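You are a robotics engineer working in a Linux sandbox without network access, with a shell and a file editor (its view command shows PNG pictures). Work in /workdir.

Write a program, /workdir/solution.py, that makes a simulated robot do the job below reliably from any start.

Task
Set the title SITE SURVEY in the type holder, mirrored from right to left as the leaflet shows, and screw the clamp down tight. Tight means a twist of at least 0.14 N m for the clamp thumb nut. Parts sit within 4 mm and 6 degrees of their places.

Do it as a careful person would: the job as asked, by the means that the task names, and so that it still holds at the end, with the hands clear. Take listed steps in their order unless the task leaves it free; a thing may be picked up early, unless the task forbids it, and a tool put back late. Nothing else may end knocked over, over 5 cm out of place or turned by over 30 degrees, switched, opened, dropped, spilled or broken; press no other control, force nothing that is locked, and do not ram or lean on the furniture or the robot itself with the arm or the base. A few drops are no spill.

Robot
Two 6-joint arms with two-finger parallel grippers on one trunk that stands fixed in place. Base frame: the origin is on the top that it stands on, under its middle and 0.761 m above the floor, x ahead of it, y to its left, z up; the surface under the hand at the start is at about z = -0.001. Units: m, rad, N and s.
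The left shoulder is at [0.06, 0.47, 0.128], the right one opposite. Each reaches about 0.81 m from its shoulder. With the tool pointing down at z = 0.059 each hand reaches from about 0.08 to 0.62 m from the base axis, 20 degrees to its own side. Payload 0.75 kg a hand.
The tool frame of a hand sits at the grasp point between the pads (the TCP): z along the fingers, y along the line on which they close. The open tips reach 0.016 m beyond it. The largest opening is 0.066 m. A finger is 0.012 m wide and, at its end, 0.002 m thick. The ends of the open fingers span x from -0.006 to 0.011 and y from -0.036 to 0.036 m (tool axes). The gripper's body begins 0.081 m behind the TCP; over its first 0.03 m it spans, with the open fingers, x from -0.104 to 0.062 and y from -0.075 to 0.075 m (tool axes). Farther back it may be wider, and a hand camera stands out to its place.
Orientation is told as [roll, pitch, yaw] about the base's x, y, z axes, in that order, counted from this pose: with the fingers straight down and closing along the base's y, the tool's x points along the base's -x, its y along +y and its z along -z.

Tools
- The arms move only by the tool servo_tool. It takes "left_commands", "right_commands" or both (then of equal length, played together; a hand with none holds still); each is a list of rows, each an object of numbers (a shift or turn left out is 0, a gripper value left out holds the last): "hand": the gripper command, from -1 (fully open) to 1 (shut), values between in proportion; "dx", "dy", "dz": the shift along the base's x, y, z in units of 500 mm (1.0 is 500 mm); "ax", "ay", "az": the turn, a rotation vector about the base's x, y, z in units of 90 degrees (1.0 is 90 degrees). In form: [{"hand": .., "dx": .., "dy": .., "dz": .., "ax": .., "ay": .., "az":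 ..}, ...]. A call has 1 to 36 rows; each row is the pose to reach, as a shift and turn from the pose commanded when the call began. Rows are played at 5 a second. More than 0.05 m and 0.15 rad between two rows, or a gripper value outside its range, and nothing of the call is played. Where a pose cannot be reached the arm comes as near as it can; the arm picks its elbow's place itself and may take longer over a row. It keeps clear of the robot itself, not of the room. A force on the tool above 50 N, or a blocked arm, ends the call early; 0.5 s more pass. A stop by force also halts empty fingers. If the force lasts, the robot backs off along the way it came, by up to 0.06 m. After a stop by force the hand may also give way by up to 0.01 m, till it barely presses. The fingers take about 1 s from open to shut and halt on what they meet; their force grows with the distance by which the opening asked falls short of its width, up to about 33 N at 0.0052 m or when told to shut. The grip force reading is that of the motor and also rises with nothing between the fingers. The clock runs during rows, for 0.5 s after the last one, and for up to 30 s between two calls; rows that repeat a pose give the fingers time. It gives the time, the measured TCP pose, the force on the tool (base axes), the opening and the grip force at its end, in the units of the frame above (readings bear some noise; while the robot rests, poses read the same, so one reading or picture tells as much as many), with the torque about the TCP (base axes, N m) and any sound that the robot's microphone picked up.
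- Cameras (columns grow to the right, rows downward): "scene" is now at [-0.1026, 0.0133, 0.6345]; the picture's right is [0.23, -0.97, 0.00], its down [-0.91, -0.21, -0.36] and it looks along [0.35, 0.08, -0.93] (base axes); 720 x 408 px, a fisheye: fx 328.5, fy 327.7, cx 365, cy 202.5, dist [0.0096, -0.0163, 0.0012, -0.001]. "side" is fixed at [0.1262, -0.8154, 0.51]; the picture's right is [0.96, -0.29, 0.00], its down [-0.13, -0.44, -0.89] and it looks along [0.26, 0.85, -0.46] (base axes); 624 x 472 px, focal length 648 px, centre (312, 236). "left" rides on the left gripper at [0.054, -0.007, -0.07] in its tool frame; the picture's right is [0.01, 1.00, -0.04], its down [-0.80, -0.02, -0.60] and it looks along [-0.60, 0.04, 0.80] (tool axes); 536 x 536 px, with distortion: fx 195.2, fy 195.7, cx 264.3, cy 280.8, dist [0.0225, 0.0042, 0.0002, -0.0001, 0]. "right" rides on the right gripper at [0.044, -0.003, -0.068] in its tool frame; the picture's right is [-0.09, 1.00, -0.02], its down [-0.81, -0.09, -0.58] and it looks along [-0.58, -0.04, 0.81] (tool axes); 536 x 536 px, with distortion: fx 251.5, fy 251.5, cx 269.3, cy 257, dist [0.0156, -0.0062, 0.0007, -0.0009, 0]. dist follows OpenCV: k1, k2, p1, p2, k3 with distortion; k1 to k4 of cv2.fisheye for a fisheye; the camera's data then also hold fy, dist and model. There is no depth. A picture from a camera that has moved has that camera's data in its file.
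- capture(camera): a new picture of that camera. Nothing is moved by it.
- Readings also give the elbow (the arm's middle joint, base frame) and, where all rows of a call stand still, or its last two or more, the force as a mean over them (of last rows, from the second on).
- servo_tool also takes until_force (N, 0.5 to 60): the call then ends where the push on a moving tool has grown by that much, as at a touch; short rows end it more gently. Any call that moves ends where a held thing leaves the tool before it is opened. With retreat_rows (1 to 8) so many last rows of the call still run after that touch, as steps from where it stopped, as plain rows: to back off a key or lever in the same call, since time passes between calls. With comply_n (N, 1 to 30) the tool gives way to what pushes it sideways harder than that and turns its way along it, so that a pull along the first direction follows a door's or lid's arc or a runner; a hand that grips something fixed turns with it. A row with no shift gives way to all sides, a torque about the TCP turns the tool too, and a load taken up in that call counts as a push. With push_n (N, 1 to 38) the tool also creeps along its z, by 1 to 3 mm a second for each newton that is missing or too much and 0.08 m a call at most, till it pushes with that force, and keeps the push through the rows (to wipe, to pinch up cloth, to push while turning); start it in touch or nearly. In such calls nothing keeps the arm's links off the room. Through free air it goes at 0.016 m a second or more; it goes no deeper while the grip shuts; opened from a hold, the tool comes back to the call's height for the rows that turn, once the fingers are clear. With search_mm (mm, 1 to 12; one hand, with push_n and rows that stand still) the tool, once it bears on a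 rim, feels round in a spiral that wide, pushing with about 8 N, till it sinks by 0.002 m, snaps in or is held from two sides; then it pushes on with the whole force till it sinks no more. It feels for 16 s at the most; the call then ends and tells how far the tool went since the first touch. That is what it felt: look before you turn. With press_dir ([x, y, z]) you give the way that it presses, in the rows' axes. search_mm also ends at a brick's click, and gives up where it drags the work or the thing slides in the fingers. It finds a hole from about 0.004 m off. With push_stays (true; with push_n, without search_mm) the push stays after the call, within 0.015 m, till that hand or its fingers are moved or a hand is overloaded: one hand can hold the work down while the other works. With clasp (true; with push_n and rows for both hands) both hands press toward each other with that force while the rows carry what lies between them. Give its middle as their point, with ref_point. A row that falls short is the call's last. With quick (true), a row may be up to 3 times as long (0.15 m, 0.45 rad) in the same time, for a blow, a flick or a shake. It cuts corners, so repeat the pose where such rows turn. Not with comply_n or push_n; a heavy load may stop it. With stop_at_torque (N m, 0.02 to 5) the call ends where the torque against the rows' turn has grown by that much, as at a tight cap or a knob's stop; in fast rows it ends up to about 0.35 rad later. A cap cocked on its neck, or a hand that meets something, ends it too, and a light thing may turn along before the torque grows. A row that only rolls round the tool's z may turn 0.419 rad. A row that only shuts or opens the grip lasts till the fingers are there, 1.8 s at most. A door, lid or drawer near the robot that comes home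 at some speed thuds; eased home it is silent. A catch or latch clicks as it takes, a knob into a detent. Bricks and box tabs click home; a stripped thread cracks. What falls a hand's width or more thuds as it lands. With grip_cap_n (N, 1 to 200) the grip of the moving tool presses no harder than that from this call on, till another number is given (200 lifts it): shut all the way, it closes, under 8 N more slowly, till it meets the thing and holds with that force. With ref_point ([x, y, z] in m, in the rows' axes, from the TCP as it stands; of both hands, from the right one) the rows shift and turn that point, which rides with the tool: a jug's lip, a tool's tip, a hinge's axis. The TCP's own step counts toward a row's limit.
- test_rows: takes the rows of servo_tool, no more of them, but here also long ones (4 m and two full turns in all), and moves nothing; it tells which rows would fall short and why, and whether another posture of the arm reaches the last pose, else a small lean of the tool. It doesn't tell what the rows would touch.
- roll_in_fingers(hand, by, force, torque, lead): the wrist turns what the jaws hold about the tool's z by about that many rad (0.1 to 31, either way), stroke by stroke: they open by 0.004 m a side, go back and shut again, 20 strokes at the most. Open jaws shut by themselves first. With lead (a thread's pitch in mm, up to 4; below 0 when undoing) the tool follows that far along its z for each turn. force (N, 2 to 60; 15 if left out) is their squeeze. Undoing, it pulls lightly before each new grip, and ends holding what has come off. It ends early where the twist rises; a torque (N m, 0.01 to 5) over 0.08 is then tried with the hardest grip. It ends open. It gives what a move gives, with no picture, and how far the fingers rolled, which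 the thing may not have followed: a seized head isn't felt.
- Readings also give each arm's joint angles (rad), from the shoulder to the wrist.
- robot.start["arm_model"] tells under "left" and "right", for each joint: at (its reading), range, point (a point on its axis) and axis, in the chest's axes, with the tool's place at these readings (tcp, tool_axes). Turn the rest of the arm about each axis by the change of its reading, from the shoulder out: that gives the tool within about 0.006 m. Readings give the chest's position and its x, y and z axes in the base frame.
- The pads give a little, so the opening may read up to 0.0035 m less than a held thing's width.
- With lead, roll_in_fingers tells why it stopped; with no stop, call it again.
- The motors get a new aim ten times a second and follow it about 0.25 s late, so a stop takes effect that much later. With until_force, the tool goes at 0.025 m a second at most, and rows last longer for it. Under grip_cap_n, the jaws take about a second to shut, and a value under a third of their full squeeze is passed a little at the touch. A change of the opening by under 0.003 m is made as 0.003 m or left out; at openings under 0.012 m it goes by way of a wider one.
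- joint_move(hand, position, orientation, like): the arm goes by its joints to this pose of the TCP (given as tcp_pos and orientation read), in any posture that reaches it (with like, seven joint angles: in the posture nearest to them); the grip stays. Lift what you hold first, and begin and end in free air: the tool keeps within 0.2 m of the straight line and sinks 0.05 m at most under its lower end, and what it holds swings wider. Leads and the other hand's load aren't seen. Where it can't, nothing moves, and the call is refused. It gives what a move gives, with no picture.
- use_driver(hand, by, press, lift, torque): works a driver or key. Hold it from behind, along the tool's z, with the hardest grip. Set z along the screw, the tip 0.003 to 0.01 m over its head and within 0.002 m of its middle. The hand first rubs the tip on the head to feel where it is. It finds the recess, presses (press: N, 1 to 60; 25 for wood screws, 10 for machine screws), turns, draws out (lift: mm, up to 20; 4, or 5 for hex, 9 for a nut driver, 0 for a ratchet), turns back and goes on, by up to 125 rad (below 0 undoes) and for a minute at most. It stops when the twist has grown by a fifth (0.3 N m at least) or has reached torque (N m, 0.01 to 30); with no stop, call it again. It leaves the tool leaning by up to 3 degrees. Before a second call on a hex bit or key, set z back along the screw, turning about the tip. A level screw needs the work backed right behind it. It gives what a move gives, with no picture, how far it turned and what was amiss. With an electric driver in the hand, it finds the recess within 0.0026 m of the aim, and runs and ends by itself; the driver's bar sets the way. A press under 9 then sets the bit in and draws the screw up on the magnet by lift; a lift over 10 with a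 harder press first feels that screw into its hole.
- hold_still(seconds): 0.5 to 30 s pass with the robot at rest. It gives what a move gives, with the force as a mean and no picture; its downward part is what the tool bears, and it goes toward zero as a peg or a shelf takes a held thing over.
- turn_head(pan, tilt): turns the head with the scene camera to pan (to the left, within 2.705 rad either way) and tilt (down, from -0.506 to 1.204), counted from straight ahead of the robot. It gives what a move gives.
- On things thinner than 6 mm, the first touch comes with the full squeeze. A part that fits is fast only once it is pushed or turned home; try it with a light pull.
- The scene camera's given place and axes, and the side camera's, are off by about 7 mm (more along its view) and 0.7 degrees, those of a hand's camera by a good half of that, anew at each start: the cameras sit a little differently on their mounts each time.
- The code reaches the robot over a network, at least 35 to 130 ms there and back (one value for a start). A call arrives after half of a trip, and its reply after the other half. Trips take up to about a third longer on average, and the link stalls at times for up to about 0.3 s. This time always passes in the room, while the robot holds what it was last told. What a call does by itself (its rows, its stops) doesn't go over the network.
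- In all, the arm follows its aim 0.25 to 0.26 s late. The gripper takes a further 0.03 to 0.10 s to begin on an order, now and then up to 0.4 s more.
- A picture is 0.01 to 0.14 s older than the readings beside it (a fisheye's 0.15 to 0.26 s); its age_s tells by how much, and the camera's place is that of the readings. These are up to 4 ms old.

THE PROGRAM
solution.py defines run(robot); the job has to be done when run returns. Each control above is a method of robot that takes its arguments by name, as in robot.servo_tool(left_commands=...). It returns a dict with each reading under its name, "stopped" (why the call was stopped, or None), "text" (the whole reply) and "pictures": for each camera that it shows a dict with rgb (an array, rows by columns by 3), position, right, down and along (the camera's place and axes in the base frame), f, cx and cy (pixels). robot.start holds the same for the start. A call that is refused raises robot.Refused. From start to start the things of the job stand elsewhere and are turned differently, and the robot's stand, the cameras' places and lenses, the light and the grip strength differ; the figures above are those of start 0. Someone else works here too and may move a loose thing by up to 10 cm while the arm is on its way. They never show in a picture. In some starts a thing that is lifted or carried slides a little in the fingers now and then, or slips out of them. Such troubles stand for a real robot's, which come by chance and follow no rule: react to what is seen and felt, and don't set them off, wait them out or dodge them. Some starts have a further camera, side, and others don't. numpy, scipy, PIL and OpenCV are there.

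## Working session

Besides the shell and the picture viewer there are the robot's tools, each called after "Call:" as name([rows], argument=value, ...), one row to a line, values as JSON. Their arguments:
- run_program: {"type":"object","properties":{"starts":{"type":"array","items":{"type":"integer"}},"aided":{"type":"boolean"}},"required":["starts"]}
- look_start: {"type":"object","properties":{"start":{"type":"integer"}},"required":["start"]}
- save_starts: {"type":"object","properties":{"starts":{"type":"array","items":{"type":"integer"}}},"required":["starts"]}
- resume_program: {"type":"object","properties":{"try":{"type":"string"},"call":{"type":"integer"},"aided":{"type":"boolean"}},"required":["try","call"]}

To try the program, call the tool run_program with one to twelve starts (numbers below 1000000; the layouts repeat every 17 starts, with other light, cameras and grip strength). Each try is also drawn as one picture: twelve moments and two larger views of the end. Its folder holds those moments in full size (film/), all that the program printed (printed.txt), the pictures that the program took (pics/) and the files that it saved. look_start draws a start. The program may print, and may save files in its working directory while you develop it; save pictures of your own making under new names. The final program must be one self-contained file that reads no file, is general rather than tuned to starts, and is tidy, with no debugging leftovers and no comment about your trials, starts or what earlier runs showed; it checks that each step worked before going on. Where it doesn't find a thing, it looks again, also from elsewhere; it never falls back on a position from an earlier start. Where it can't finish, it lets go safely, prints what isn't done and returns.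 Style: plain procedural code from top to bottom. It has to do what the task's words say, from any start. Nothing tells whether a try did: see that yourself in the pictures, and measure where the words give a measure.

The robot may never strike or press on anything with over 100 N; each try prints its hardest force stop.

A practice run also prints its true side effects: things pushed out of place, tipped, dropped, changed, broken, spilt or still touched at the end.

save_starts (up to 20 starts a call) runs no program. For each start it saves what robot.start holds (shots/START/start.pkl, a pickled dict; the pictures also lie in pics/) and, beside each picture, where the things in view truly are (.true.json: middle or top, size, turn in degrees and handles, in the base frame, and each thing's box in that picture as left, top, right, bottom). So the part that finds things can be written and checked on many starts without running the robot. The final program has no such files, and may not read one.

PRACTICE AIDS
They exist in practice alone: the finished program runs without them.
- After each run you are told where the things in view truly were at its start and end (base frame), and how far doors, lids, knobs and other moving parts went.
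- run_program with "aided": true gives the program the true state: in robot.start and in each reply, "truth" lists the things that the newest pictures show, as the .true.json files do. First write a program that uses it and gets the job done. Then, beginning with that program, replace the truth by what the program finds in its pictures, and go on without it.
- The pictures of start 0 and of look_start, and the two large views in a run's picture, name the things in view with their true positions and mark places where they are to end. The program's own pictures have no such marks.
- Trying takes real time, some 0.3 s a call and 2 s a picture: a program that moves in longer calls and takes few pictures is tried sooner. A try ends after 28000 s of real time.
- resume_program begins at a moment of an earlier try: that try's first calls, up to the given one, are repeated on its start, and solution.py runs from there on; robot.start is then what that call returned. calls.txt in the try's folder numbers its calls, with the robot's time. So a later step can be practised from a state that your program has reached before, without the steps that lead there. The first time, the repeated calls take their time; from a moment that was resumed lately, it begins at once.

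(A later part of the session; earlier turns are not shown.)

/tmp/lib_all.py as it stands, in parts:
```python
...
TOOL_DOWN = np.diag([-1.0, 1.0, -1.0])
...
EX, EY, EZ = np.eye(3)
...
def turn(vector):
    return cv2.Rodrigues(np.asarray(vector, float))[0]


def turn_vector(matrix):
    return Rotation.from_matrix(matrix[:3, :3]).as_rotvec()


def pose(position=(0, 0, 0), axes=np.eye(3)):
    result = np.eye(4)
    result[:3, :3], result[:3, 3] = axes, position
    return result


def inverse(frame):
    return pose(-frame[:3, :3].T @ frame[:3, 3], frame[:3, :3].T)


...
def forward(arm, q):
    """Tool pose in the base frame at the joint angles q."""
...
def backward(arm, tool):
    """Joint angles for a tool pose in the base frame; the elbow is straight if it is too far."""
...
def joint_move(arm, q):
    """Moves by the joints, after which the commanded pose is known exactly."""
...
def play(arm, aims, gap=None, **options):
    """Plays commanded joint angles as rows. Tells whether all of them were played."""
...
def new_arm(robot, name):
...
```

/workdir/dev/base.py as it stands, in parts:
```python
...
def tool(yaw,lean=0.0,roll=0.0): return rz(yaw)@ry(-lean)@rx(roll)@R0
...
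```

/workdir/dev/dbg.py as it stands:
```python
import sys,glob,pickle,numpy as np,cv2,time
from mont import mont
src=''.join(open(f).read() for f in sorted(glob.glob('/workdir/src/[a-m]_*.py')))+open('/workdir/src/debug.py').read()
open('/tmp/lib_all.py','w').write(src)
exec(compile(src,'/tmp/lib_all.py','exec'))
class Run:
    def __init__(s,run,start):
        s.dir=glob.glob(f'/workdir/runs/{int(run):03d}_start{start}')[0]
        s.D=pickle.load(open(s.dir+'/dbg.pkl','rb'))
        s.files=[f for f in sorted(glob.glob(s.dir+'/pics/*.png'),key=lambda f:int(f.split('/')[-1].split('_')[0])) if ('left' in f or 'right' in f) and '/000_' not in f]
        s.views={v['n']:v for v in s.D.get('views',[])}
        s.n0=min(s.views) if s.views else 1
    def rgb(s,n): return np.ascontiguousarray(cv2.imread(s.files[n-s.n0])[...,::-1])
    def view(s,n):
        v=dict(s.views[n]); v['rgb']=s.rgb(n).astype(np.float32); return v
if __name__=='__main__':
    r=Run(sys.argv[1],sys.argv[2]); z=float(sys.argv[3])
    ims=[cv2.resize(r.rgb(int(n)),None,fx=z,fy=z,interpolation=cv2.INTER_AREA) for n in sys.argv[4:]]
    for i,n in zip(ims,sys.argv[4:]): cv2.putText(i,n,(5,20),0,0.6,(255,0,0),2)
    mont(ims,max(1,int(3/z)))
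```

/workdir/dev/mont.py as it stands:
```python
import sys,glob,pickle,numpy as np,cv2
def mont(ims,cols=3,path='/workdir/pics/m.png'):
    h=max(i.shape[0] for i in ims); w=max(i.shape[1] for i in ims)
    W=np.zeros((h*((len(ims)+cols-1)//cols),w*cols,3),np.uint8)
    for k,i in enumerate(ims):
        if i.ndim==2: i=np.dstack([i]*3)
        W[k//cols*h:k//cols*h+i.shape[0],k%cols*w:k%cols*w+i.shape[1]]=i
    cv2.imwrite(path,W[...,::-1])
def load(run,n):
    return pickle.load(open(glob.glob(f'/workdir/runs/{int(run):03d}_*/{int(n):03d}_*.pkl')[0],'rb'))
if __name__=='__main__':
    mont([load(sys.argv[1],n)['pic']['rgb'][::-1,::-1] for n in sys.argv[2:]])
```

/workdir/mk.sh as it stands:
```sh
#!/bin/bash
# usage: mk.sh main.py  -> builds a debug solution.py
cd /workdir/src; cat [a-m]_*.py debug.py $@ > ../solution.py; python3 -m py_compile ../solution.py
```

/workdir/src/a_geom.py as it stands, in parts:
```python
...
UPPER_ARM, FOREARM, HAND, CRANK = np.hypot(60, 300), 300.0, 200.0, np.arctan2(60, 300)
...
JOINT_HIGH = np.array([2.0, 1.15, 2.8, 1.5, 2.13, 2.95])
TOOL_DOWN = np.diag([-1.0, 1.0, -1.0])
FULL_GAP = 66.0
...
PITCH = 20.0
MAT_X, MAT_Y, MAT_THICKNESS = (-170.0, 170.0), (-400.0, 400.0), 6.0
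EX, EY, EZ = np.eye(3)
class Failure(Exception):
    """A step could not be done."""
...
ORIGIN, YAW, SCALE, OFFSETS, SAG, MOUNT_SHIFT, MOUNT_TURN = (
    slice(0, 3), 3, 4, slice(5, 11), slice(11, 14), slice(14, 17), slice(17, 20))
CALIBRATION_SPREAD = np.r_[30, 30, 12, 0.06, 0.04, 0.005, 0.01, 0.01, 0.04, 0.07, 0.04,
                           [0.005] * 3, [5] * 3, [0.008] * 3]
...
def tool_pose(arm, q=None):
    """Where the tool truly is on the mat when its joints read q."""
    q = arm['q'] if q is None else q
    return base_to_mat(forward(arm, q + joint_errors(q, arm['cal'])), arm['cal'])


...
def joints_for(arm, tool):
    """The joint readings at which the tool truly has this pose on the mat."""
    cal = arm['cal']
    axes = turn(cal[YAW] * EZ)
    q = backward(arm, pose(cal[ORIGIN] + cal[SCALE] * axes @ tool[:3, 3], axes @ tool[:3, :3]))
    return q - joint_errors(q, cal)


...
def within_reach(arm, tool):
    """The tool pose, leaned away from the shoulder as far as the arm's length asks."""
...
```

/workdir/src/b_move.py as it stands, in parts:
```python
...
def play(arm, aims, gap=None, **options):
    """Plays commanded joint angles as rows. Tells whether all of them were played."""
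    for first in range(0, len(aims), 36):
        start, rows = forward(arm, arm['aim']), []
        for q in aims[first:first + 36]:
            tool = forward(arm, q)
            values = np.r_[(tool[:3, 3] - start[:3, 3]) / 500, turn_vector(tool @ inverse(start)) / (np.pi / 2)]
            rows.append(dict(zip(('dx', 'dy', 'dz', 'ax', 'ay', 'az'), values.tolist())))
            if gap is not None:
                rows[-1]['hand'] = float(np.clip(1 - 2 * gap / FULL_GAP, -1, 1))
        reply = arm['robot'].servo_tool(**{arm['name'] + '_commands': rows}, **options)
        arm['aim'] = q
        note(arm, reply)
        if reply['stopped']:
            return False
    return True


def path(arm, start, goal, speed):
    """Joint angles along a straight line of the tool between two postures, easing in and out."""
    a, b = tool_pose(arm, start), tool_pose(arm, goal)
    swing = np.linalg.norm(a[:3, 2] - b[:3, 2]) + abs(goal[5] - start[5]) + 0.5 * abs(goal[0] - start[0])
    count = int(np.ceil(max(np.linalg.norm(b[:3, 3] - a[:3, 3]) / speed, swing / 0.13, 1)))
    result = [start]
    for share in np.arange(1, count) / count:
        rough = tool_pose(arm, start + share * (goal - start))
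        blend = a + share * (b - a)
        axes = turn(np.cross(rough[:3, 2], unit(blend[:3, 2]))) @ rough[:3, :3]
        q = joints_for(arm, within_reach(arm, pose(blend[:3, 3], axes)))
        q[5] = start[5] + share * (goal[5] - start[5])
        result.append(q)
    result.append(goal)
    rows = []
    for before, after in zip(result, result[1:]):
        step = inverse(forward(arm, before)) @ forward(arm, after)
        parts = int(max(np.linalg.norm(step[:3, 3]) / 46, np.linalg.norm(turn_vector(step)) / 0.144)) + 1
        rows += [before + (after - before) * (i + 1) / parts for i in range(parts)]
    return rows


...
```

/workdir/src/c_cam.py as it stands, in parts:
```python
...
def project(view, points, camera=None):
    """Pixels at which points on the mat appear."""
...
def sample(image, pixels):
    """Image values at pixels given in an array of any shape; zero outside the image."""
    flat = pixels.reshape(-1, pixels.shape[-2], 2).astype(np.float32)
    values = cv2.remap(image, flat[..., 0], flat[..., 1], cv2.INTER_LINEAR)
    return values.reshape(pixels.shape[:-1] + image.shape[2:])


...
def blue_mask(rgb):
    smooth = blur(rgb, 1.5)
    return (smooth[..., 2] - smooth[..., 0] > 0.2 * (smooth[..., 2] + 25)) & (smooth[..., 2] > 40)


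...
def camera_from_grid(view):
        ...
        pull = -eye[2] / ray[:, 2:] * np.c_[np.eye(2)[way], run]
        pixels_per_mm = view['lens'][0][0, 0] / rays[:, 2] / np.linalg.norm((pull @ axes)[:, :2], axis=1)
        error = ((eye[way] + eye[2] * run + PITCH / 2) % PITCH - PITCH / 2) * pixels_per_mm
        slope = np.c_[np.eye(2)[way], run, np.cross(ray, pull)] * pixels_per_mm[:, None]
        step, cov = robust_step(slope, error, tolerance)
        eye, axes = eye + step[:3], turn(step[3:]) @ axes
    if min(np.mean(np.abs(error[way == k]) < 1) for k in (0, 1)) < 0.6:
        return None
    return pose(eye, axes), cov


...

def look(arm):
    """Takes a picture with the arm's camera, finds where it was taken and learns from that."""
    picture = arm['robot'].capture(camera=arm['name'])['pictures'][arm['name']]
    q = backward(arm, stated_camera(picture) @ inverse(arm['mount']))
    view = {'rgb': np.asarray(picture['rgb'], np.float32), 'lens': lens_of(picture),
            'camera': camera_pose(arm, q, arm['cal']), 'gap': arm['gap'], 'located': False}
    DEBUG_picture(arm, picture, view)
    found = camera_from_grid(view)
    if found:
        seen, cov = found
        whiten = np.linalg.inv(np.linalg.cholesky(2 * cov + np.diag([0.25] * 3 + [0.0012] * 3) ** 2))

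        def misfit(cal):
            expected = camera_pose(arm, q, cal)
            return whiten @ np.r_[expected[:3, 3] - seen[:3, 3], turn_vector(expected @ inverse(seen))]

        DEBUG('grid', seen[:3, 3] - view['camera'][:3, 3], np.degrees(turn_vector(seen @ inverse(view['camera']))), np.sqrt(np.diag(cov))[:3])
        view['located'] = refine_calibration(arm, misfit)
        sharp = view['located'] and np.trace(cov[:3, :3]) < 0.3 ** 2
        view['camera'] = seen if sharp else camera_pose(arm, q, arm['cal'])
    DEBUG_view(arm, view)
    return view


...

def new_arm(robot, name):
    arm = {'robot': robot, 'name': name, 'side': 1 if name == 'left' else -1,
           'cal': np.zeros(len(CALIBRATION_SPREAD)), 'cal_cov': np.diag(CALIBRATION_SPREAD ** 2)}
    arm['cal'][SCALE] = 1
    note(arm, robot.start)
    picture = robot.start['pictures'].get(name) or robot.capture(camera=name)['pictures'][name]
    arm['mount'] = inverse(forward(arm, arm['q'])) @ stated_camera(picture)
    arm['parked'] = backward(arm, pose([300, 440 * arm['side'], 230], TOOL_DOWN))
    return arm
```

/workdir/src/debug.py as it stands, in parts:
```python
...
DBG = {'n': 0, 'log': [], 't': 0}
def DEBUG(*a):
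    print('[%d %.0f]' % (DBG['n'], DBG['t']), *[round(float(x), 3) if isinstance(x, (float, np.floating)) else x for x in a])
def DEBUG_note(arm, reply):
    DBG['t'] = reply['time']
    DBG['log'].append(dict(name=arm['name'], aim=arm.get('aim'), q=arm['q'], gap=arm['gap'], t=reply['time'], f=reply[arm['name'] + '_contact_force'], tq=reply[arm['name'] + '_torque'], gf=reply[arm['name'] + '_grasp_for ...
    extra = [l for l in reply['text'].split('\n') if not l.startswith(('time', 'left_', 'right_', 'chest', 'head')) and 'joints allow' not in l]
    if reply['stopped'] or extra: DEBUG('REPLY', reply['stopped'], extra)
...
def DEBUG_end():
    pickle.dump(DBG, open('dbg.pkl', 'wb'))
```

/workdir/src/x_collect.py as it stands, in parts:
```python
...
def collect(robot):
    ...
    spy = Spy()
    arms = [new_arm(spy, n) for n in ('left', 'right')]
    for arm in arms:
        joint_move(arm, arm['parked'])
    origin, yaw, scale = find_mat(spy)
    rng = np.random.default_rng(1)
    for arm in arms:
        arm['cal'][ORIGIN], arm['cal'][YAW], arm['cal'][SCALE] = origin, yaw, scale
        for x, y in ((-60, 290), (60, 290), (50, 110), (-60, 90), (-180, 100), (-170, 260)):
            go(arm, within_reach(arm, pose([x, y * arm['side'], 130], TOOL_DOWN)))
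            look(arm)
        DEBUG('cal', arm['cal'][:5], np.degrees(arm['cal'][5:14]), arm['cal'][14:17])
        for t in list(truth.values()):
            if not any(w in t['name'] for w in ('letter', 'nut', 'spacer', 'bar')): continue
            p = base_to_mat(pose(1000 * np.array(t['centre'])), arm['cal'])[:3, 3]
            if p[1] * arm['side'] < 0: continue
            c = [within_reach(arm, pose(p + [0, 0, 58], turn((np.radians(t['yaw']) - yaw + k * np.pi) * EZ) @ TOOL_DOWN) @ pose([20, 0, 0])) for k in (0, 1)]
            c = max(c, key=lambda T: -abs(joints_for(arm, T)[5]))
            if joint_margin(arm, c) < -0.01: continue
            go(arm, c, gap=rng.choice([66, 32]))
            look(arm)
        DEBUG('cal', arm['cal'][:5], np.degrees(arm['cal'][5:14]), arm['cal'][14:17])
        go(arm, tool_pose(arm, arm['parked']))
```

```bash
cd /workdir/dev; cat > t8.py <<'E'
from dbg import *
np.set_printoptions(precision=1,linewidth=400)
r=Run(6,4)
L=[l for l in r.D['log'] if l['name']=='left' and l['aim'] is not None]
A=np.array([l['aim'] for l in L]); Q=np.array([l['q'] for l in L])
for j in range(6): print(j,' '.join('%.0f'%v for v in (Q[:90,j]-A[0,j])*1000))
print(((A-Q)[90:110]*1000).T)
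print(((Q[111::2]-Q[110::2])*1000).T)
print([l['t'] for l in L[88:93]])
E
python3 t8.py
```

```text
0 6 6 5 5 5 5 5 5 5 5 6 6 6 6 8 11 12 15 15 16 16 16 16 16 19 20 21 24 23 24 27 27 27 29 29 30 31 31 31 30 31 31 31 30 30 27 26 26 25 23 23 20 20 19 19 19 19 18 15 14 12 12 12 9 8 7 6 6 6 6 3 3 1 1 -1 -1 -1 -4 -4 -4 -5 -6 -5 -8 -8 -10 -10 -10 -12 -13
1 35 33 31 31 31 29 29 26 26 26 26 23 24 24 20 20 18 17 17 16 16 14 13 12 11 12 10 8 9 7 7 6 5 5 5 4 -0 -0 -0 -1 -0 -0 -0 0 1 0 0 0 -0 -1 -0 -0 0 0 0 0 -1 -0 0 -1 2 1 1 2 6 11 9 11 11 11 14 13 14 15 14 15 15 17 17 18 20 21 20 25 25 25 25 25 28 29
2 3 6 7 7 7 9 9 12 13 13 13 16 14 14 16 16 21 21 22 22 22 24 26 27 27 26 27 28 25 29 28 29 32 31 30 30 35 35 35 36 35 35 35 34 33 31 30 30 30 31 30 30 30 30 26 26 28 27 24 24 20 21 21 20 16 9 11 8 8 8 9 10 10 9 10 9 9 7 7 7 4 4 6 -2 -2 -2 -1 -1 -3 -3
3 -6 -7 2 2 2 2 2 3 4 4 4 4 12 11 11 11 13 12 12 18 18 19 18 20 18 20 19 21 27 26 26 25 27 27 27 29 34 34 34 34 29 28 28 28 28 29 24 24 24 24 23 23 14 14 13 13 13 12 12 12 12 10 10 10 12 10 7 5 5 5 5 0 0 0 -0 -7 -7 -5 -5 -6 -6 -10 -12 -10 -10 -11 -15 -18 -17 -17
4 0 -2 2 2 2 -1 -1 0 13 9 9 10 16 16 15 14 13 14 13 17 18 17 17 28 29 31 28 28 31 28 28 28 38 39 39 39 36 36 36 36 32 30 30 30 31 32 23 23 21 20 23 23 19 19 22 22 19 21 21 17 18 12 13 13 11 15 4 10 10 9 3 -1 -1 1 -5 -5 -5 -3 -3 -11 -11 -11 -13 -10 -9 -16 -18 -17 -17 -18
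5 13 11 7 7 7 7 7 7 7 6 7 7 7 8 7 7 10 13 13 14 14 14 14 14 17 18 19 22 24 24 27 27 26 27 28 28 30 30 30 30 30 31 31 32 32 29 27 27 26 26 27 24 23 23 23 23 22 24 20 19 17 10 10 7 5 4 3 2 2 3 1 -0 0 -0 -0 -1 -2 -1 -1 -2 -4 -5 -4 -5 -5 -7 -7 -7 -8 -10
[[ -1.    0.2  -0.6   2.7   1.2  -0.5  -2.4  -1.   -1.1  -2.5   0.4   2.   -1.7  -2.1   1.2  -1.6  -1.   -1.2   1.2  -0.4]
 [-26.6 -21.4 -21.1 -19.5 -23.8 -20.8 -23.6 -22.1 -20.5 -20.4 -25.9 -17.6 -22.7 -19.  -24.8 -15.  -23.8 -22.6 -15.3 -26.7]
 [-12.2 -13.  -13.8 -17.  -10.7 -11.9 -14.6 -18.1 -16.   -9.2 -15.9 -13.3 -14.1 -13.1 -15.9 -19.9 -13.4 -10.3 -14.4 -12.3]
 [  2.7   1.5  -0.3  -0.8   0.3   0.1   8.7  -1.4   2.3   1.2   1.    3.2   3.6   3.6  -0.7  -0.4   0.2   3.5  -0.7  -0.8]
 [  4.2  -3.5   5.1   6.2   4.   -0.    1.2   6.7  10.5  -0.1   3.9   6.2  -1.    1.2   2.5   9.7   0.4  -2.    6.5  -0.8]
 [ -1.4   1.2   1.6   6.    3.2   2.8  -0.1   0.6  -0.7  -1.5   0.8   3.4  -0.9  -5.    2.1  -2.1   0.5  -0.9   3.9   3.1]]
[[-0.2 -0.4  0.3  0.   0.   0.   0.2 -0.1  0.5 -0.7]
 [ 0.2 -0.5 -0.7  0.  -0.1  0.  -0.8 -0.4  1.  -1.1]
 [-0.4  0.3  1.9  0.  -0.2  0.   1.4  1.7 -1.8  0.7]
 [ 0.   1.5  0.   0.  -0.   0.  -1.8  0.1 -1.4  2.4]
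 [ 0.2 -1.3 -1.2  0.   0.3  0.  -2.  -1.3  2.3 -3.1]
 [-0.2 -0.9  0.2  0.   0.   0.   2.9 -0.2  1.2 -2.6]]
[70.5, 71.3, 74.5, 77.6, 80.8]
```

```bash
cd /workdir/dev; cat > t8.py <<'E'
from dbg import *
np.set_printoptions(precision=1,linewidth=400)
r=Run(6,4)
L=[l for l in r.D['log'] if l['name']=='left' and l['aim'] is not None]
arm={'side':1}
def jac(q):
    T=forward(arm,q); J=[]
    for j in range(6):
        U=forward(arm,q+np.eye(6)[j]*1e-5); J.append(np.r_[(U[:3,3]-T[:3,3])/1e3,turn_vector(U@inverse(T))]/1e-5)
    return np.array(J)
tau=np.array([jac(l['q'])@np.r_[l['f'],l['tq']] for l in L])
for j in range(6): print(j,' '.join('%.0f'%v for v in -tau[:90,j]*(10 if j<3 else 100)))
P=np.array([forward(arm,l['q'])[:3,3] for l in L[:90]]); C=np.array([forward(arm,l['aim'])[:3,3] for l in L[:90]])
print((P-P[0])[:50].T); print((C-C[0])[35])
E
python3 t8.py; tail -3 ../runs/006_start4/calls.txt
```

```text
0 -2 2 1 -4 2 0 6 4 1 -0 3 6 3 2 5 1 7 6 11 4 1 5 3 -3 8 2 6 1 7 8 2 6 3 1 3 3 3 3 -0 -2 -0 5 0 1 -6 -2 1 -2 2 -3 -1 -4 0 2 2 -6 -4 -9 -3 -5 -1 -8 -2 -6 -8 -8 -1 -4 -3 -4 -3 -6 0 -3 -4 -11 -6 -3 -1 -0 -4 -3 1 -7 -4 -2 -3 -2 -2 -6
1 0 0 -5 1 -3 2 2 -2 -11 -3 1 2 -5 -2 -3 -3 -0 0 3 -7 -0 0 -1 -9 -9 -6 2 -2 2 -0 -1 -1 -11 -4 2 0 3 -3 -5 -11 -2 -3 -7 -6 -9 -15 1 -1 2 1 -7 -9 -1 -11 -6 -8 -11 -8 -11 -6 -13 -4 -6 -8 -10 -7 5 -10 -4 -10 6 4 -7 -3 -3 -6 -2 -4 -11 1 7 -10 0 -8 -4 5 3 -2 -5 -5
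2 32 28 15 23 21 30 31 29 0 19 26 32 16 25 24 24 27 29 33 18 27 29 27 7 7 14 29 23 30 30 26 26 3 12 24 30 32 16 9 -1 14 10 5 -1 -2 -22 12 6 11 4 -15 -19 -5 -17 -23 -23 -28 -28 -31 -20 -33 -21 -24 -27 -30 -31 1 -30 -18 -27 -3 -2 -17 -27 -11 -26 -24 -27 -30 -11 -5 -28 -17 -30 -20 -3 -8 -21 -25 -29
3 -23 -1 2 -27 1 -14 18 6 15 -3 11 20 14 8 21 8 26 18 32 12 -2 9 9 -2 38 16 14 10 14 22 4 15 23 17 13 7 -8 5 1 -4 -12 1 -12 -8 -30 -9 -10 -24 -13 -21 -7 -13 1 6 14 -16 -13 -32 -5 -24 -4 -37 -9 -20 -28 -26 -9 -7 -13 -10 -21 -30 -3 -15 -25 -35 -26 -13 -3 -12 -27 -8 1 -28 -19 -18 -18 -12 -12 -22
4 244 214 142 175 176 229 233 237 50 159 194 241 149 213 209 200 209 219 244 177 212 224 213 104 102 136 209 190 223 229 203 207 76 111 175 237 230 134 93 41 112 83 69 19 31 -102 81 40 70 28 -83 -100 -39 -82 -150 -152 -177 -187 -194 -135 -201 -158 -161 -181 -184 -206 -20 -186 -125 -168 -54 -35 -98 -193 -85 -182 -179 -191 -185 -96 -69 -179 -140 -197 -133 -54 -83 -152 -179 -205
5 -8 -5 -4 -2 -1 -3 5 1 5 3 11 9 4 8 10 10 10 10 11 -0 3 2 6 11 12 15 8 10 2 9 10 9 12 14 13 11 -0 -3 1 -4 3 -6 -9 -12 -11 -13 -6 -12 -12 -10 -12 -13 0 -3 2 -7 -11 -14 -11 -14 -13 -15 -11 -11 -15 -12 -5 -4 -7 -8 -14 -7 -11 -14 -13 -4 -11 -12 -14 -12 -14 -8 -8 -10 -15 -16 -9 -11 -12 -12
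[[  0.   -0.2  -1.7  -1.7  -1.7  -1.6  -1.6  -2.5  -4.3  -3.9  -4.2  -4.7  -6.3  -6.3  -7.2  -8.1  -9.6 -10.7 -11.  -12.6 -12.6 -12.8 -13.2 -14.9 -16.  -16.8 -16.9 -18.2 -18.8 -19.  -20.3 -20.5 -22.4 -22.8 -22.8 -23.7 -25.  -25.  -25.  -25.  -23.7 -23.4 -23.4 -22.9 -22.8 -21.4 -19.1 -19.1 -18.3 -17.5]
 [  0.    0.2   0.3   0.3   0.3   0.2   0.2   0.9   2.7   2.2   1.9   2.4   2.2   2.2   1.6   1.    1.    0.4   0.3   0.1   0.1   0.3   0.7   2.3   2.    1.4   1.1   0.2  -0.5  -0.4  -1.4  -1.2   0.6   0.1  -0.   -0.9  -1.   -1.   -1.   -0.9  -1.   -1.3  -1.3  -1.3  -1.3  -0.8  -1.6  -1.6  -1.6  -0.8]
 [  0.    0.    0.5   0.5   0.5   1.    1.    1.4   1.2   1.3   1.3   2.1   2.1   2.1   3.5   3.3   3.    3.6   3.5   3.6   3.9   4.3   4.2   4.7   4.7   4.7   5.2   6.2   6.3   6.4   6.6   7.    6.7   6.7   6.7   7.7   8.4   8.4   8.4   8.4   8.2   8.2   8.2   8.3   8.3   9.3   9.5   9.5   9.8   9.7]]
[-29.   -2.8   7. ]
129 153.6 s servo_tool
130 155.1 s servo_tool
131 155.8 s servo_tool
```

```bash
cd /workdir/src; sed -i "s/gf=reply\[arm\['name'\] + '_grasp_force'\]/gf=reply[arm['name'] + '_grasp_force'], ja=np.delete(reply[arm['name'] + '_joint angles'], 2), el=reply[arm['name'] + '_elbow'], p=reply[arm['name'] + '_tcp_pos'], o=reply[arm['name'] + '_orientation'], ch=reply['chest position']/" debug.py; cat > x_fric.py <<'E'
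def run(robot):
    arm = new_arm(robot, 'left'); other = new_arm(robot, 'right')
    joint_move(other, other['parked'])
    q0 = backward(arm, pose([370, 60, 110], turn(-1.57 * EZ) @ turn(-0.15 * EY) @ TOOL_DOWN))
    joint_move(arm, q0)
    rng = np.random.default_rng(0)
    for i in range(300):
        q = q0 + rng.uniform(-0.022, 0.022, 6)
        play(arm, [q] * (1 if i < 150 else 2))
    DEBUG_end()
E
../mk.sh x_fric.py
```

```text
(no output)
```

Call:
run_program(starts=[4], aided=true)

```text
start 4: the program ran to its end; ended at 263 s after 302 calls; force stops 0; side effects: none; picture: runs/007_start4/film.png
truly, at the start (base frame, m): brass s letter middle [0.242, -0.059, 0.007], turned -88.0 degrees; brass i letter middle [0.411, 0.062, 0.007], turned 36.0 degrees; brass t letter middle [0.258, 0.051, 0.007], turned -46.0 degrees; brass e letter middle [0.201, -0.001, 0.001], turned -167.0 degrees; word spacer middle [0.457, 0.123, 0.005], turned -143.0 degrees; brass s letter middle [0.31, -0.251, 0.007], turned 20.0 degrees; brass u letter middle [0.192, -0.138, 0.001], turned -78.0 degrees; brass r letter middle [0.28, -0.152, 0.007], turned 174.0 degrees; brass v letter middle [0.396, 0.274, 0.007], turned 100.0 degrees; brass e letter middle [0.335, -0.398, 0.007], turned 174.0 degrees; brass y letter middle [0.316, 0.226, 0.007], turned 32.0 degrees; type clamp bar middle [0.281, -0.055, 0.005], turned 89.0 degrees; clamp thumb nut middle [0.494, 0.195, 0.005], turned -127.0 degrees; clamp thumb nut middle [0.315, -0.152, 0.005], turned 128.0 degrees; type holder middle [0.426, -0.057, 0.009], turned -91.0 degrees; type job board middle [0.381, -0.056, -0.004], turned -91.0 degrees
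truly, at the end (base frame, m): brass s letter middle [0.242, -0.059, 0.007], turned -88.0 degrees; brass i letter middle [0.411, 0.062, 0.007], turned 36.0 degrees; brass t letter middle [0.258, 0.051, 0.007], turned -46.0 degrees; brass e letter middle [0.201, -0.001, 0.001], turned -167.0 degrees; word spacer middle [0.457, 0.123, 0.005], turned -143.0 degrees; brass s letter middle [0.31, -0.251, 0.007], turned 20.0 degrees; brass u letter middle [0.192, -0.138, 0.001], turned -78.0 degrees; brass r letter middle [0.28, -0.152, 0.007], turned 174.0 degrees; brass v letter middle [0.396, 0.274, 0.007], turned 100.0 degrees; brass e letter middle [0.335, -0.398, 0.007], turned 174.0 degrees; brass y letter middle [0.316, 0.226, 0.007], turned 32.0 degrees; type clamp bar middle [0.281, -0.055, 0.005], turned 89.0 degrees; clamp thumb nut middle [0.494, 0.195, 0.005], turned -127.0 degrees; clamp thumb nut middle [0.315, -0.152, 0.005], turned 128.0 degrees; type holder middle [0.426, -0.057, 0.009], turned -91.0 degrees; type job board middle [0.381, -0.056, -0.004], turned -91.0 degrees
```

```bash
cd /workdir/dev; cat > t8.py <<'E'
from dbg import *
np.set_printoptions(precision=2,linewidth=400)
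r=Run(7,4); arm={'side':1}
L=[l for l in r.D['log'] if l['name']=='left' and l['aim'] is not None]
A=np.array([l['aim'] for l in L]); Q=np.array([l['q'] for l in L]); JA=np.array([l['ja'] for l in L])
print('ik-ja',(Q-JA).mean(0)*1000,(Q-JA).std(0)*1000)
print('pos',np.std([forward(arm,a)[:3,3]-forward(arm,b)[:3,3] for a,b in zip(Q,JA)],0),np.std([turn_vector(forward(arm,a)@inverse(forward(arm,b))) for a,b in zip(Q,JA)],0)*1000, np.std([l['ch'] for l in L],0)*1000)
print(np.unique(JA[:,0])*1000)
ims=[]
for j in range(6):
    im=np.full((300,480,3),255,np.uint8); c=np.median((A-JA)[:,j])
    x=(A[1:,j]-JA[:-1,j]-c)*1000; y=(A[1:,j]-JA[1:,j]-c)*1000
    for t in range(-40,41,10): cv2.line(im,(240+t*5,0),(240+t*5,300),(210,210,210)); cv2.line(im,(0,150+t*5),(480,150+t*5),(210,210,210))
    for i,(a,b) in enumerate(zip(x,y)): cv2.circle(im,(int(240+5*a),int(150-10*b)),2,(255,0,0) if i<150 else (0,0,255),-1)
    cv2.putText(im,'J%d c=%.1f'%(j+1,c*1000),(5,15),0,0.5,(0,0,0)); ims.append(im)
mont(ims,3)
E
python3 t8.py
```

```text
ik-ja [-0.12 -2.23  1.99  0.51 -0.55  0.57] [0.68 0.82 1.15 0.9  1.15 1.05]
pos [0.31 0.28 0.35] [1.05 0.99 1.09] [0. 0. 0.]
[866. 867. 869. 871. 873. 874. 876. 878. 880. 881. 883. 885. 887. 888. 890. 892. 894. 895. 897. 899. 901. 902. 904. 906. 908. 909.]
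```

View /workdir/pics/m.png

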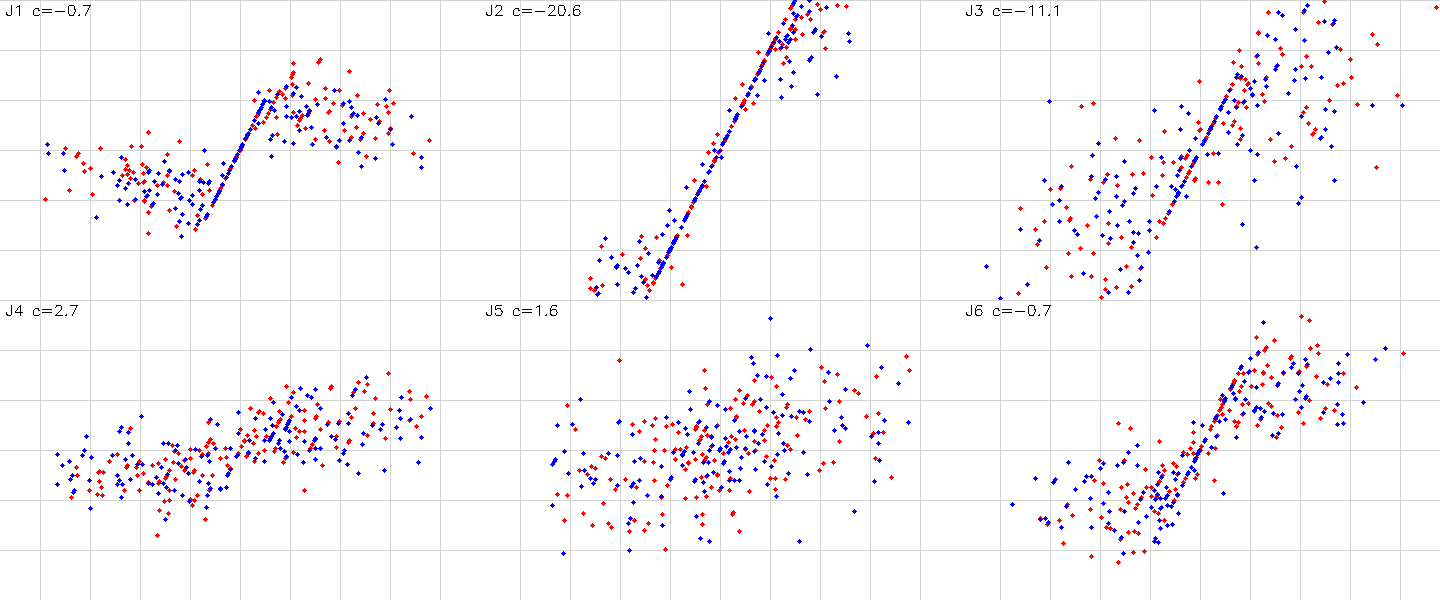

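```bash
cd /workdir/dev; cat > t8.py <<'E'
from dbg import *
np.set_printoptions(precision=2,linewidth=400)
r=Run(7,4); arm={'side':1}
L=[l for l in r.D['log'] if l['name']=='left' and l['aim'] is not None]
A=np.array([l['aim'] for l in L]); Q=np.array([l['q'] for l in L]); JA=np.array([l['ja'] for l in L])
ims=[];R=[]
for j in range(6):
    im=np.full((300,480,3),255,np.uint8); c=np.median((A-JA)[:,j])
    mv=np.diff(JA[:,j])*1000; s=np.sign(mv)*(abs(mv)>2.5)
    x=(A[1:,j]-A[0,j])*1000; y=(A[1:,j]-JA[1:,j]-c)*1000
    for t in range(-40,41,10): cv2.line(im,(240+t*10,0),(240+t*10,300),(210,210,210)); cv2.line(im,(0,150+t*5),(480,150+t*5),(210,210,210))
    for i,(a,b) in enumerate(zip(x,y)):
        if s[i]: cv2.circle(im,(int(240+10*a),int(150-10*b)),2,(255,0,0) if s[i]>0 else (0,0,255),-1)
    cv2.putText(im,'J%d c=%.1f'%(j+1,c*1000),(5,15),0,0.5,(0,0,0)); ims.append(im)
    R.append(np.where(s>0,y-y[s>0].mean(),np.where(s<0,y-y[s<0].mean(),0)))
mont(ims,3); R=np.array(R); print(np.corrcoef(R)); print([[round(np.corrcoef(x[k:],x[:-k])[0,1],2) for k in range(1,7)] for x in R])
E
python3 t8.py
```

```text
[[ 1.    0.02 -0.05 -0.27 -0.05  0.27]
 [ 0.02  1.   -0.28  0.06  0.32  0.03]
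 [-0.05 -0.28  1.    0.03 -0.62 -0.05]
 [-0.27  0.06  0.03  1.   -0.05 -0.22]
 [-0.05  0.32 -0.62 -0.05  1.    0.05]
 [ 0.27  0.03 -0.05 -0.22  0.05  1.  ]]
[[np.float64(0.19), np.float64(0.13), np.float64(0.15), np.float64(0.13), np.float64(-0.03), np.float64(0.07)], [np.float64(0.04), np.float64(0.19), np.float64(0.07), np.float64(0.0), np.float64(0.1), np.float64(-0.02)], [np.float64(0.3), np.float64(0.26), np.float64(0.17), np.float64(0.12), np.float64(0.14), np.float64(0.01)], [np.float64(-0.05), np.float64(-0.05), np.float64(0.08), np.float64(0.1), np.float64(-0.1), np.float64(-0.0)], [np.float64(0.07), np.float64(0.2), np.float64(0.05), np.float64(0.01), np.float64(0.09), np.float64(0.01)], [np.float64(-0.11), np.float64(0.1), np.float64(-0.1), np.float64(0.01), np.float64(-0.04), np.float64(0.01)]]
```

View /workdir/pics/m.png

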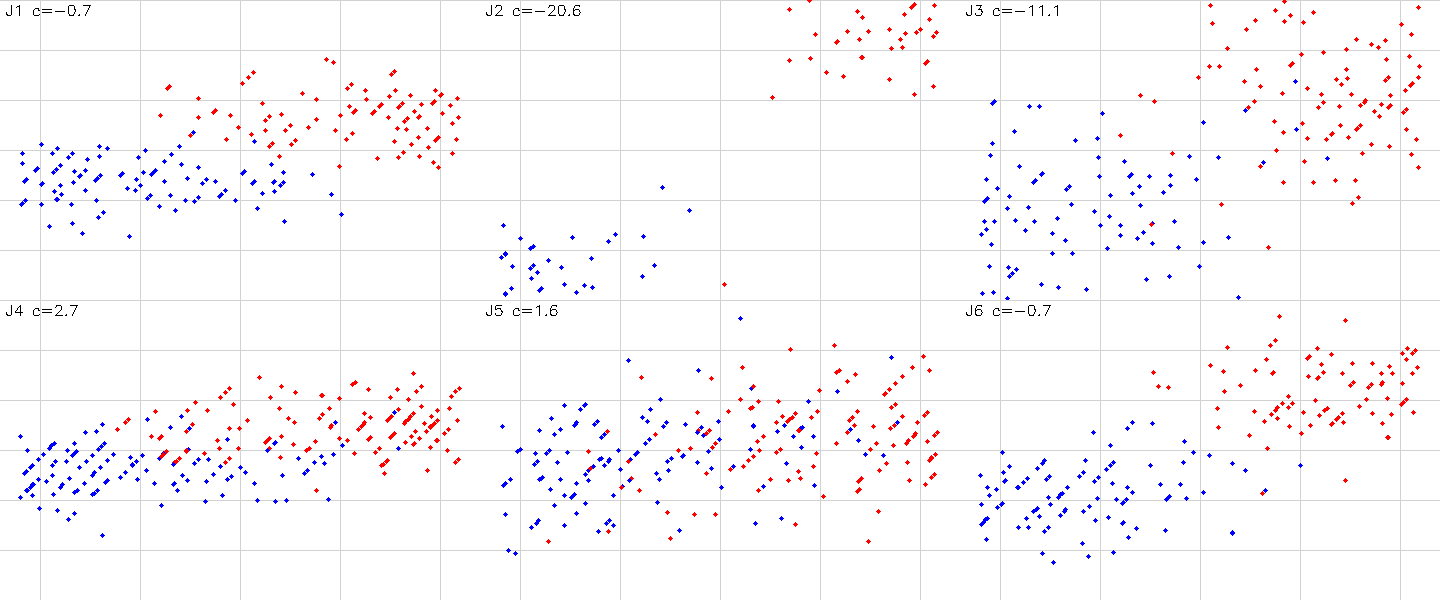

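```bash
cd /workdir/dev; cat >> t8.py <<'E'
print('----')
T=[forward(arm,a) for a in A]
C={}
for i,n in enumerate('xyz'): C[n]=np.array([t[i,3] for t in T])
for i,n in enumerate(('roll','pitch','yaw')): C[n]=np.array([Rotation.from_matrix(t[:3,:3]@TOOL_DOWN).as_euler('xyz')[i]*1000 for t in T])
for i in range(3): C['rv%d'%i]=np.array([turn_vector(t)[i]*1000 for t in T])
for i in range(4): C['quat%d'%i]=np.array([Rotation.from_matrix(t[:3,:3]).as_quat()[i]*1000 for t in T])
for i in range(6): C['q%d'%i]=A[:,i]*1000
C={k:v[1:] for k,v in C.items()}
for i in range(3): C['d%d'%i]=np.array([(b-a)[i,3] for a,b in zip(T,T[1:])]); C['a%d'%i]=np.array([turn_vector(b@inverse(a))[i]*1000 for a,b in zip(T,T[1:])])
fr=np.linspace(0.02,2.5,3000)
for j in range(6):
    out=[]
    for k,v in C.items():
        F=np.abs(np.exp(2j*np.pi*np.outer(fr,v))@R[j])/np.linalg.norm(R[j]); out.append((round(F.max(),1),k,round(1/fr[F.argmax()],2)))
    print(j,[(float(a),b,float(c)) for a,b,c in sorted(out)[::-1][:4]])
X=np.c_[np.diff(A,axis=0)*1000,np.diff(JA,axis=0)*1000,np.ones(300)]
for j in range(6):
    Xj=np.delete(X,[j+6],1); co=np.linalg.lstsq(Xj,R[j],rcond=None)[0]; print(j,co,R[j].std(),(R[j]-Xj@co).std())
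E
python3 t8.py | sed -n '/----/,$p'
```

```text
----
0 [(3.5, 'q1', 0.71), (2.8, 'rv1', 31.67), (2.7, 'z', 0.6), (2.7, 'quat3', 2.91)]
1 [(2.6, 'rv2', 0.44), (2.6, 'a1', 0.43), (2.6, 'a0', 0.7), (2.5, 'pitch', 0.44)]
2 [(3.0, 'quat3', 5.32), (3.0, 'q5', 1.27), (2.8, 'q0', 1.4), (2.8, 'a0', 0.52)]
3 [(3.0, 'd2', 0.46), (3.0, 'a0', 1.46), (2.9, 'yaw', 0.69), (2.9, 'q0', 0.92)]
4 [(3.2, 'quat3', 0.45), (3.2, 'd2', 27.37), (3.0, 'rv1', 0.43), (2.9, 'q1', 0.64)]
5 [(3.1, 'pitch', 0.49), (3.0, 'z', 0.83), (2.9, 'yaw', 0.42), (2.9, 'q4', 1.31)]
0 [-0.01  0.    0.01 -0.12  0.01  0.01 -0.02 -0.01  0.12 -0.02 -0.03 -0.  ] 1.8324286293954422 1.725717924918765
1 [-0.04  0.03  0.01  0.04  0.09 -0.02  0.05  0.01 -0.06 -0.1   0.03 -0.  ] 2.9208285996132957 2.7615691356207672
2 [-0.04 -0.02  0.05 -0.1  -0.3  -0.05  0.04  0.05  0.13  0.34  0.05  0.02] 4.659824535239477 4.240485634801639
3 [-0.07  0.01  0.01  0.01 -0.03 -0.04  0.09 -0.04 -0.    0.03  0.05  0.  ] 2.1211965265503454 2.028889879889617
4 [-0.03  0.02 -0.1  -0.06  0.05 -0.02  0.06 -0.04  0.21  0.05  0.03 -0.01] 3.743746164915376 3.305524882525158
5 [-0.03  0.01  0.   -0.09  0.02  0.03  0.02  0.05  0.01  0.11 -0.    0.  ] 2.406432827425016 2.260762343190158
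```

```bash
cd /workdir/src; python3 - <<'E'
s=open('b_move.py').read()
i=s.index('def go(')
s=s[:i]+'''def friction_terms(q, ways):
    """For each joint, the terms on which its lag behind the command depends: load and direction."""
    fore = np.sin(q[1] + q[2])
    load = np.array([0, 0.6 * (np.sin(q[1] + CRANK) + fore), fore, 0, np.sin(q[1] + q[2] + q[4]), 0])
    return np.c_[np.ones(6), load, ways, ways * load]


def aim_for(arm, q, ways):
    """The command under which joints moving these ways come to rest at q."""
    return q + (friction_terms(q, ways) * arm['lag']).sum(1)


def learn_friction(arm, ways, distance):
    """Updates the estimate of the joints' lag after a move through free air."""
    terms = friction_terms(arm['q'], ways)
    arm['lag_cov'][:, 0, 0] += (0.0004 + 0.00001 * min(distance, 100)) ** 2
    for joint in np.flatnonzero(np.abs(ways) > 0.9):
        cov, term = arm['lag_cov'][joint], terms[joint]
        gain = cov @ term / (term @ cov @ term + JOINT_SCATTER[joint] ** 2)
        error = arm['aim'][joint] - arm['q'][joint] - term @ arm['lag'][joint]
        arm['lag'][joint] += gain * np.clip(error, -0.015, 0.015)
        cov -= np.outer(gain, term @ cov)


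def go(arm, tool, speed=35, gap=None, free=True):
    """Moves the tool in a straight line, by `speed` per row; `free` says that nothing will be touched."""
    goal = joints_for(arm, tool)
    distance = np.linalg.norm(tool[:3, 3] - tool_pose(arm)[:3, 3])
    stations = [arm['q']] + path(arm, arm['q'], goal, speed)
    ways = [np.clip((after - before) / 0.002, -1, 1) for before, after in zip(stations, stations[1:])]
    aims = [aim_for(arm, q, way) for q, way in zip(stations[1:], ways)]
    if np.abs(goal - stations[-2]).max() > 0.04:
        aims[-1:] = [aims[-1] + share * (stations[-2] - goal) for share in (0.3, 0.06, 0)]
    play(arm, aims, gap)
    if free:
        learn_friction(arm, ways[-1], distance)


def offset(frame, goal):
    """The shift and the turn that bring a frame to the goal."""
    return np.r_[goal[:3, 3] - frame[:3, 3], turn_vector(goal @ inverse(frame))]


def nudge(arm, tool, free=True, gap=None):
    """One small move toward a pose. Sticky joints that are near enough are left at rest."""
    now, weights = tool_pose(arm), np.r_[1, 1, 1, 60, 60, 100]
    slope = np.array([weights * offset(now, tool_pose(arm, arm['q'] + step)) for step in 1e-4 * np.eye(6)]).T / 1e-4
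    wanted = slope @ (joints_for(arm, tool) - arm['q'])
    choices = []
    for swing, upper, fore, roll in np.ndindex(2, 2, 2, 2):
        moving = np.array([swing, upper, fore, 1, 1, roll])
        change = moving * np.linalg.lstsq(slope * moving, wanted, rcond=None)[0]
        choices.append((np.sum((slope @ change - wanted) ** 2) + np.sum((slope * moving * JOINT_SCATTER) ** 2) / 4,
                        change))
    change = min(choices, key=lambda choice: choice[0])[1]
    play(arm, [aim_for(arm, arm['q'] + change, np.sign(change))], gap)
    if free:
        learn_friction(arm, np.sign(change), 0)


def settle(arm, tool, tolerance=(1.0, 1.0, 1.0), tries=8):
    """Corrects the tool in free air till it is within the tolerance along each axis of the mat."""
    for k in range(tries):
        error = offset(tool_pose(arm), tool)
        DEBUG_settle(k, error)
        if (np.abs(error) < np.r_[tolerance, 0.02, 0.02, 0.012]).all():
            return True
        nudge(arm, tool)
    return False


'''
s=s.replace('''        if reply['stopped']:
            return False
    return True
''','''        if reply['stopped']:
            raise Failure('the %s arm was stopped: %s' % (arm['name'], reply['stopped']))
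''').replace(' Tells whether all of them were played.','').replace(', easing in and out','')
open('b_move.py','w').write(s)
s=open('a_geom.py').read()
s=s.replace('''TOOL_DOWN =''','''JOINT_SCATTER = np.array([2.0, 3.0, 4.0, 2.2, 3.7, 2.5]) / 1000
# Lag of each joint behind its command: constant, by load, by direction, by both. Learnt on the way.
USUAL_LAG = np.array([[0, 0, 6, 0], [0, -18, 0, 11], [0, -11, 7, 0], [0, 0, 2, 0], [0, 0, 1, 0], [0, 0, 6, 0]]) / 1000
LAG_SPREAD = np.array([[2, 0, 3, 0], [3, 4, 2, 3], [3, 3, 3, 0], [3, 0, 2, 0], [3, 8, 1, 0], [2, 0, 3, 0]]) / 1000
TOOL_DOWN =''')
open('a_geom.py','w').write(s)
s=open('c_cam.py').read()
s=s.replace('''    return pose(eye, axes), cov
''','''    eye[:2] -= PITCH * np.round((eye[:2] - view['camera'][:2, 3]) / PITCH)
    return pose(eye, axes), cov
''')
s=s.replace("""np.diag(CALIBRATION_SPREAD ** 2)}""","""np.diag(CALIBRATION_SPREAD ** 2),
           'lag': USUAL_LAG.copy(), 'lag_cov': np.array([np.diag(spread ** 2) for spread in LAG_SPREAD])}""")
s=s.replace('''def new_arm(''','''def anchor_grid(arm, views):
    """Grid squares are all alike: the mat's edges tell by how many the views are off."""
    across, along = np.linspace(-160, 160, 40), arm['side'] * np.linspace(0, 390, 40)
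    edges = [(np.c_[np.full(40, MAT_X[0]), along, np.zeros(40)], -EX),
             (np.c_[across, np.full(40, arm['side'] * MAT_Y[1]), np.zeros(40)], arm['side'] * EY)]
    shades = [blue_mask(view['rgb']) * np.float32(2) - (view['rgb'].max(2) > 70) for view in views]
    shift = np.zeros(3)
    for edge, outward in edges:
        scores = {}
        for step in PITCH * np.arange(-4, 5):
            strips = edge + np.array([step - 6, step + 10])[:, None, None] * outward
            seen = [sample(shade, project(view, strips)) for shade, view in zip(shades, views)]
            scores[step] = sum(np.sum((inner > 0.5) & (outer < -0.5)) for inner, outer in seen)
        DEBUG('anchor', list(map(int, scores.values())))
        if max(scores.values()) < 10:
            raise Failure('the edges of the mat were not seen')
        shift += max(scores, key=scores.get) * outward
    for view in views:
        view['camera'] = pose(-shift) @ view['camera']
    change = np.eye(len(arm['cal']))
    moved = turn(arm['cal'][YAW] * EZ) @ shift
    change[ORIGIN, SCALE], change[ORIGIN, YAW] = moved, arm['cal'][SCALE] * np.cross(EZ, moved)
    arm['cal'][ORIGIN] += arm['cal'][SCALE] * moved
    arm['cal_cov'] = change @ arm['cal_cov'] @ change.T


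def new_arm(''')
open('c_cam.py','w').write(s)
s=open('x_collect.py').read()
a=s.index("        for x, y in"); b=s.index("        DEBUG('cal'")
s=s[:a]+'''        views = []
        for x, y in ((-40, 280), (70, 280), (60, 100), (-40, 90), (-140, 100), (-140, 270)):
            go(arm, within_reach(arm, pose([x, y * arm['side'], 150], TOOL_DOWN)))
            views.append(look(arm))
        anchor_grid(arm, views)
        for v, w in zip(DBG['views'][-6:], views): v['camera'] = w['camera']; v['survey'] = True
'''+s[b:]
s=s.replace("('letter', 'nut'","('brass', 'nut'").replace("""            look(arm)
""","""            settle(arm, c, (0.6, 0.6, 0.8))
            look(arm)
""").replace("[0, 0, 58]","[0, 0, 50]").replace("pose([20, 0, 0])","pose([-5, 0, 0])")
s=s.replace("        go(arm, tool_pose(arm, arm['parked']))","        DEBUG((arm['lag']*1000).round(1).tolist())\n        go(arm, tool_pose(arm, arm['parked']))")
open('x_collect.py','w').write(s)
E
cat >> debug.py <<'E'
def DEBUG_settle(k, error):
    DBG.setdefault('settle', []).append((k, error))
E
python3 - <<'E'
s=open('/workdir/src/debug.py').read()
s=s.replace("for x in a])\n","for x in a], file=DBG_FILE, flush=True)\n").replace("def DEBUG(*a)","DBG_FILE = open('log.txt', 'w')\ndef DEBUG(*a)")
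open('/workdir/src/debug.py','w').write(s)
E
cat >> ../dev/dbg.py <<'E'
DBG_FILE=sys.stdout
E
../mk.sh x_collect.py
```

```text
(no output)
```

Call:
run_program(starts=[3], aided=true)

```text
start 3: the program ran to its end; ended at 115 s after 99 calls; force stops 0; side effects: none; picture: runs/008_start3/film.png
truly, at the start (base frame, m): brass s letter middle [0.202, -0.015, 0.011], turned -175.0 degrees; brass i letter middle [0.306, 0.242, 0.017], turned -41.0 degrees; brass t letter middle [0.352, 0.156, 0.017], turned -77.0 degrees; brass e letter middle [0.316, 0.18, 0.017], turned -54.0 degrees; word spacer middle [0.503, 0.254, 0.014], turned -131.0 degrees; brass s letter middle [0.476, -0.095, 0.017], turned -5.0 degrees; brass u letter middle [0.269, 0.308, 0.017], turned -174.0 degrees; brass r letter middle [0.19, -0.19, 0.011], turned 95.0 degrees; brass v letter middle [0.433, -0.116, 0.017], turned 176.0 degrees; brass e letter middle [0.47, -0.312, 0.017], turned 6.0 degrees; brass y letter middle [0.208, 0.135, 0.01], turned -72.0 degrees; type clamp bar middle [0.295, 0.043, 0.015], turned 78.0 degrees; clamp thumb nut middle [0.373, 0.355, 0.015], turned 128.0 degrees; clamp thumb nut middle [0.34, -0.099, 0.015], turned -91.0 degrees; type holder middle [0.439, 0.028, 0.019], turned -93.0 degrees; type job board middle [0.392, 0.03, 0.005], turned -93.0 degrees
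truly, at the end (base frame, m): brass s letter middle [0.202, -0.015, 0.011], turned -175.0 degrees; brass i letter middle [0.306, 0.242, 0.017], turned -41.0 degrees; brass t letter middle [0.352, 0.156, 0.017], turned -77.0 degrees; brass e letter middle [0.316, 0.18, 0.017], turned -54.0 degrees; word spacer middle [0.503, 0.254, 0.014], turned -131.0 degrees; brass s letter middle [0.476, -0.095, 0.017], turned -5.0 degrees; brass u letter middle [0.269, 0.308, 0.017], turned -174.0 degrees; brass r letter middle [0.19, -0.19, 0.011], turned 95.0 degrees; brass v letter middle [0.433, -0.116, 0.017], turned 176.0 degrees; brass e letter middle [0.47, -0.312, 0.017], turned 6.0 degrees; brass y letter middle [0.208, 0.135, 0.01], turned -72.0 degrees; type clamp bar middle [0.295, 0.043, 0.015], turned 78.0 degrees; clamp thumb nut middle [0.373, 0.355, 0.015], turned 128.0 degrees; clamp thumb nut middle [0.34, -0.099, 0.015], turned -91.0 degrees; cover letter middle [0.305, -0.521, 0.0], its own corners [[0.189, -0.654, 0.0], [0.405, -0.667, 0.0], [0.421, -0.389, 0.0], [0.206, -0.376, 0.0]], 100% lying open; summary sheet middle [0.304, -0.52, 0.0], its own corners [[0.19, -0.655, 0.0], [0.406, -0.664, 0.0], [0.418, -0.386, 0.0], [0.202, -0.377, -0.001]], 100% lying open
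truly, parts that move: appendix page stack edge turns from 0 (shut) to 40 (open) degrees: 0 at the start, 0 to 0 on the way, 0 at the end; appendix page stack middle turns from 0 (shut) to 40 (open) degrees: -0 at the start, -0 to -0 on the way, -0 at the end
```

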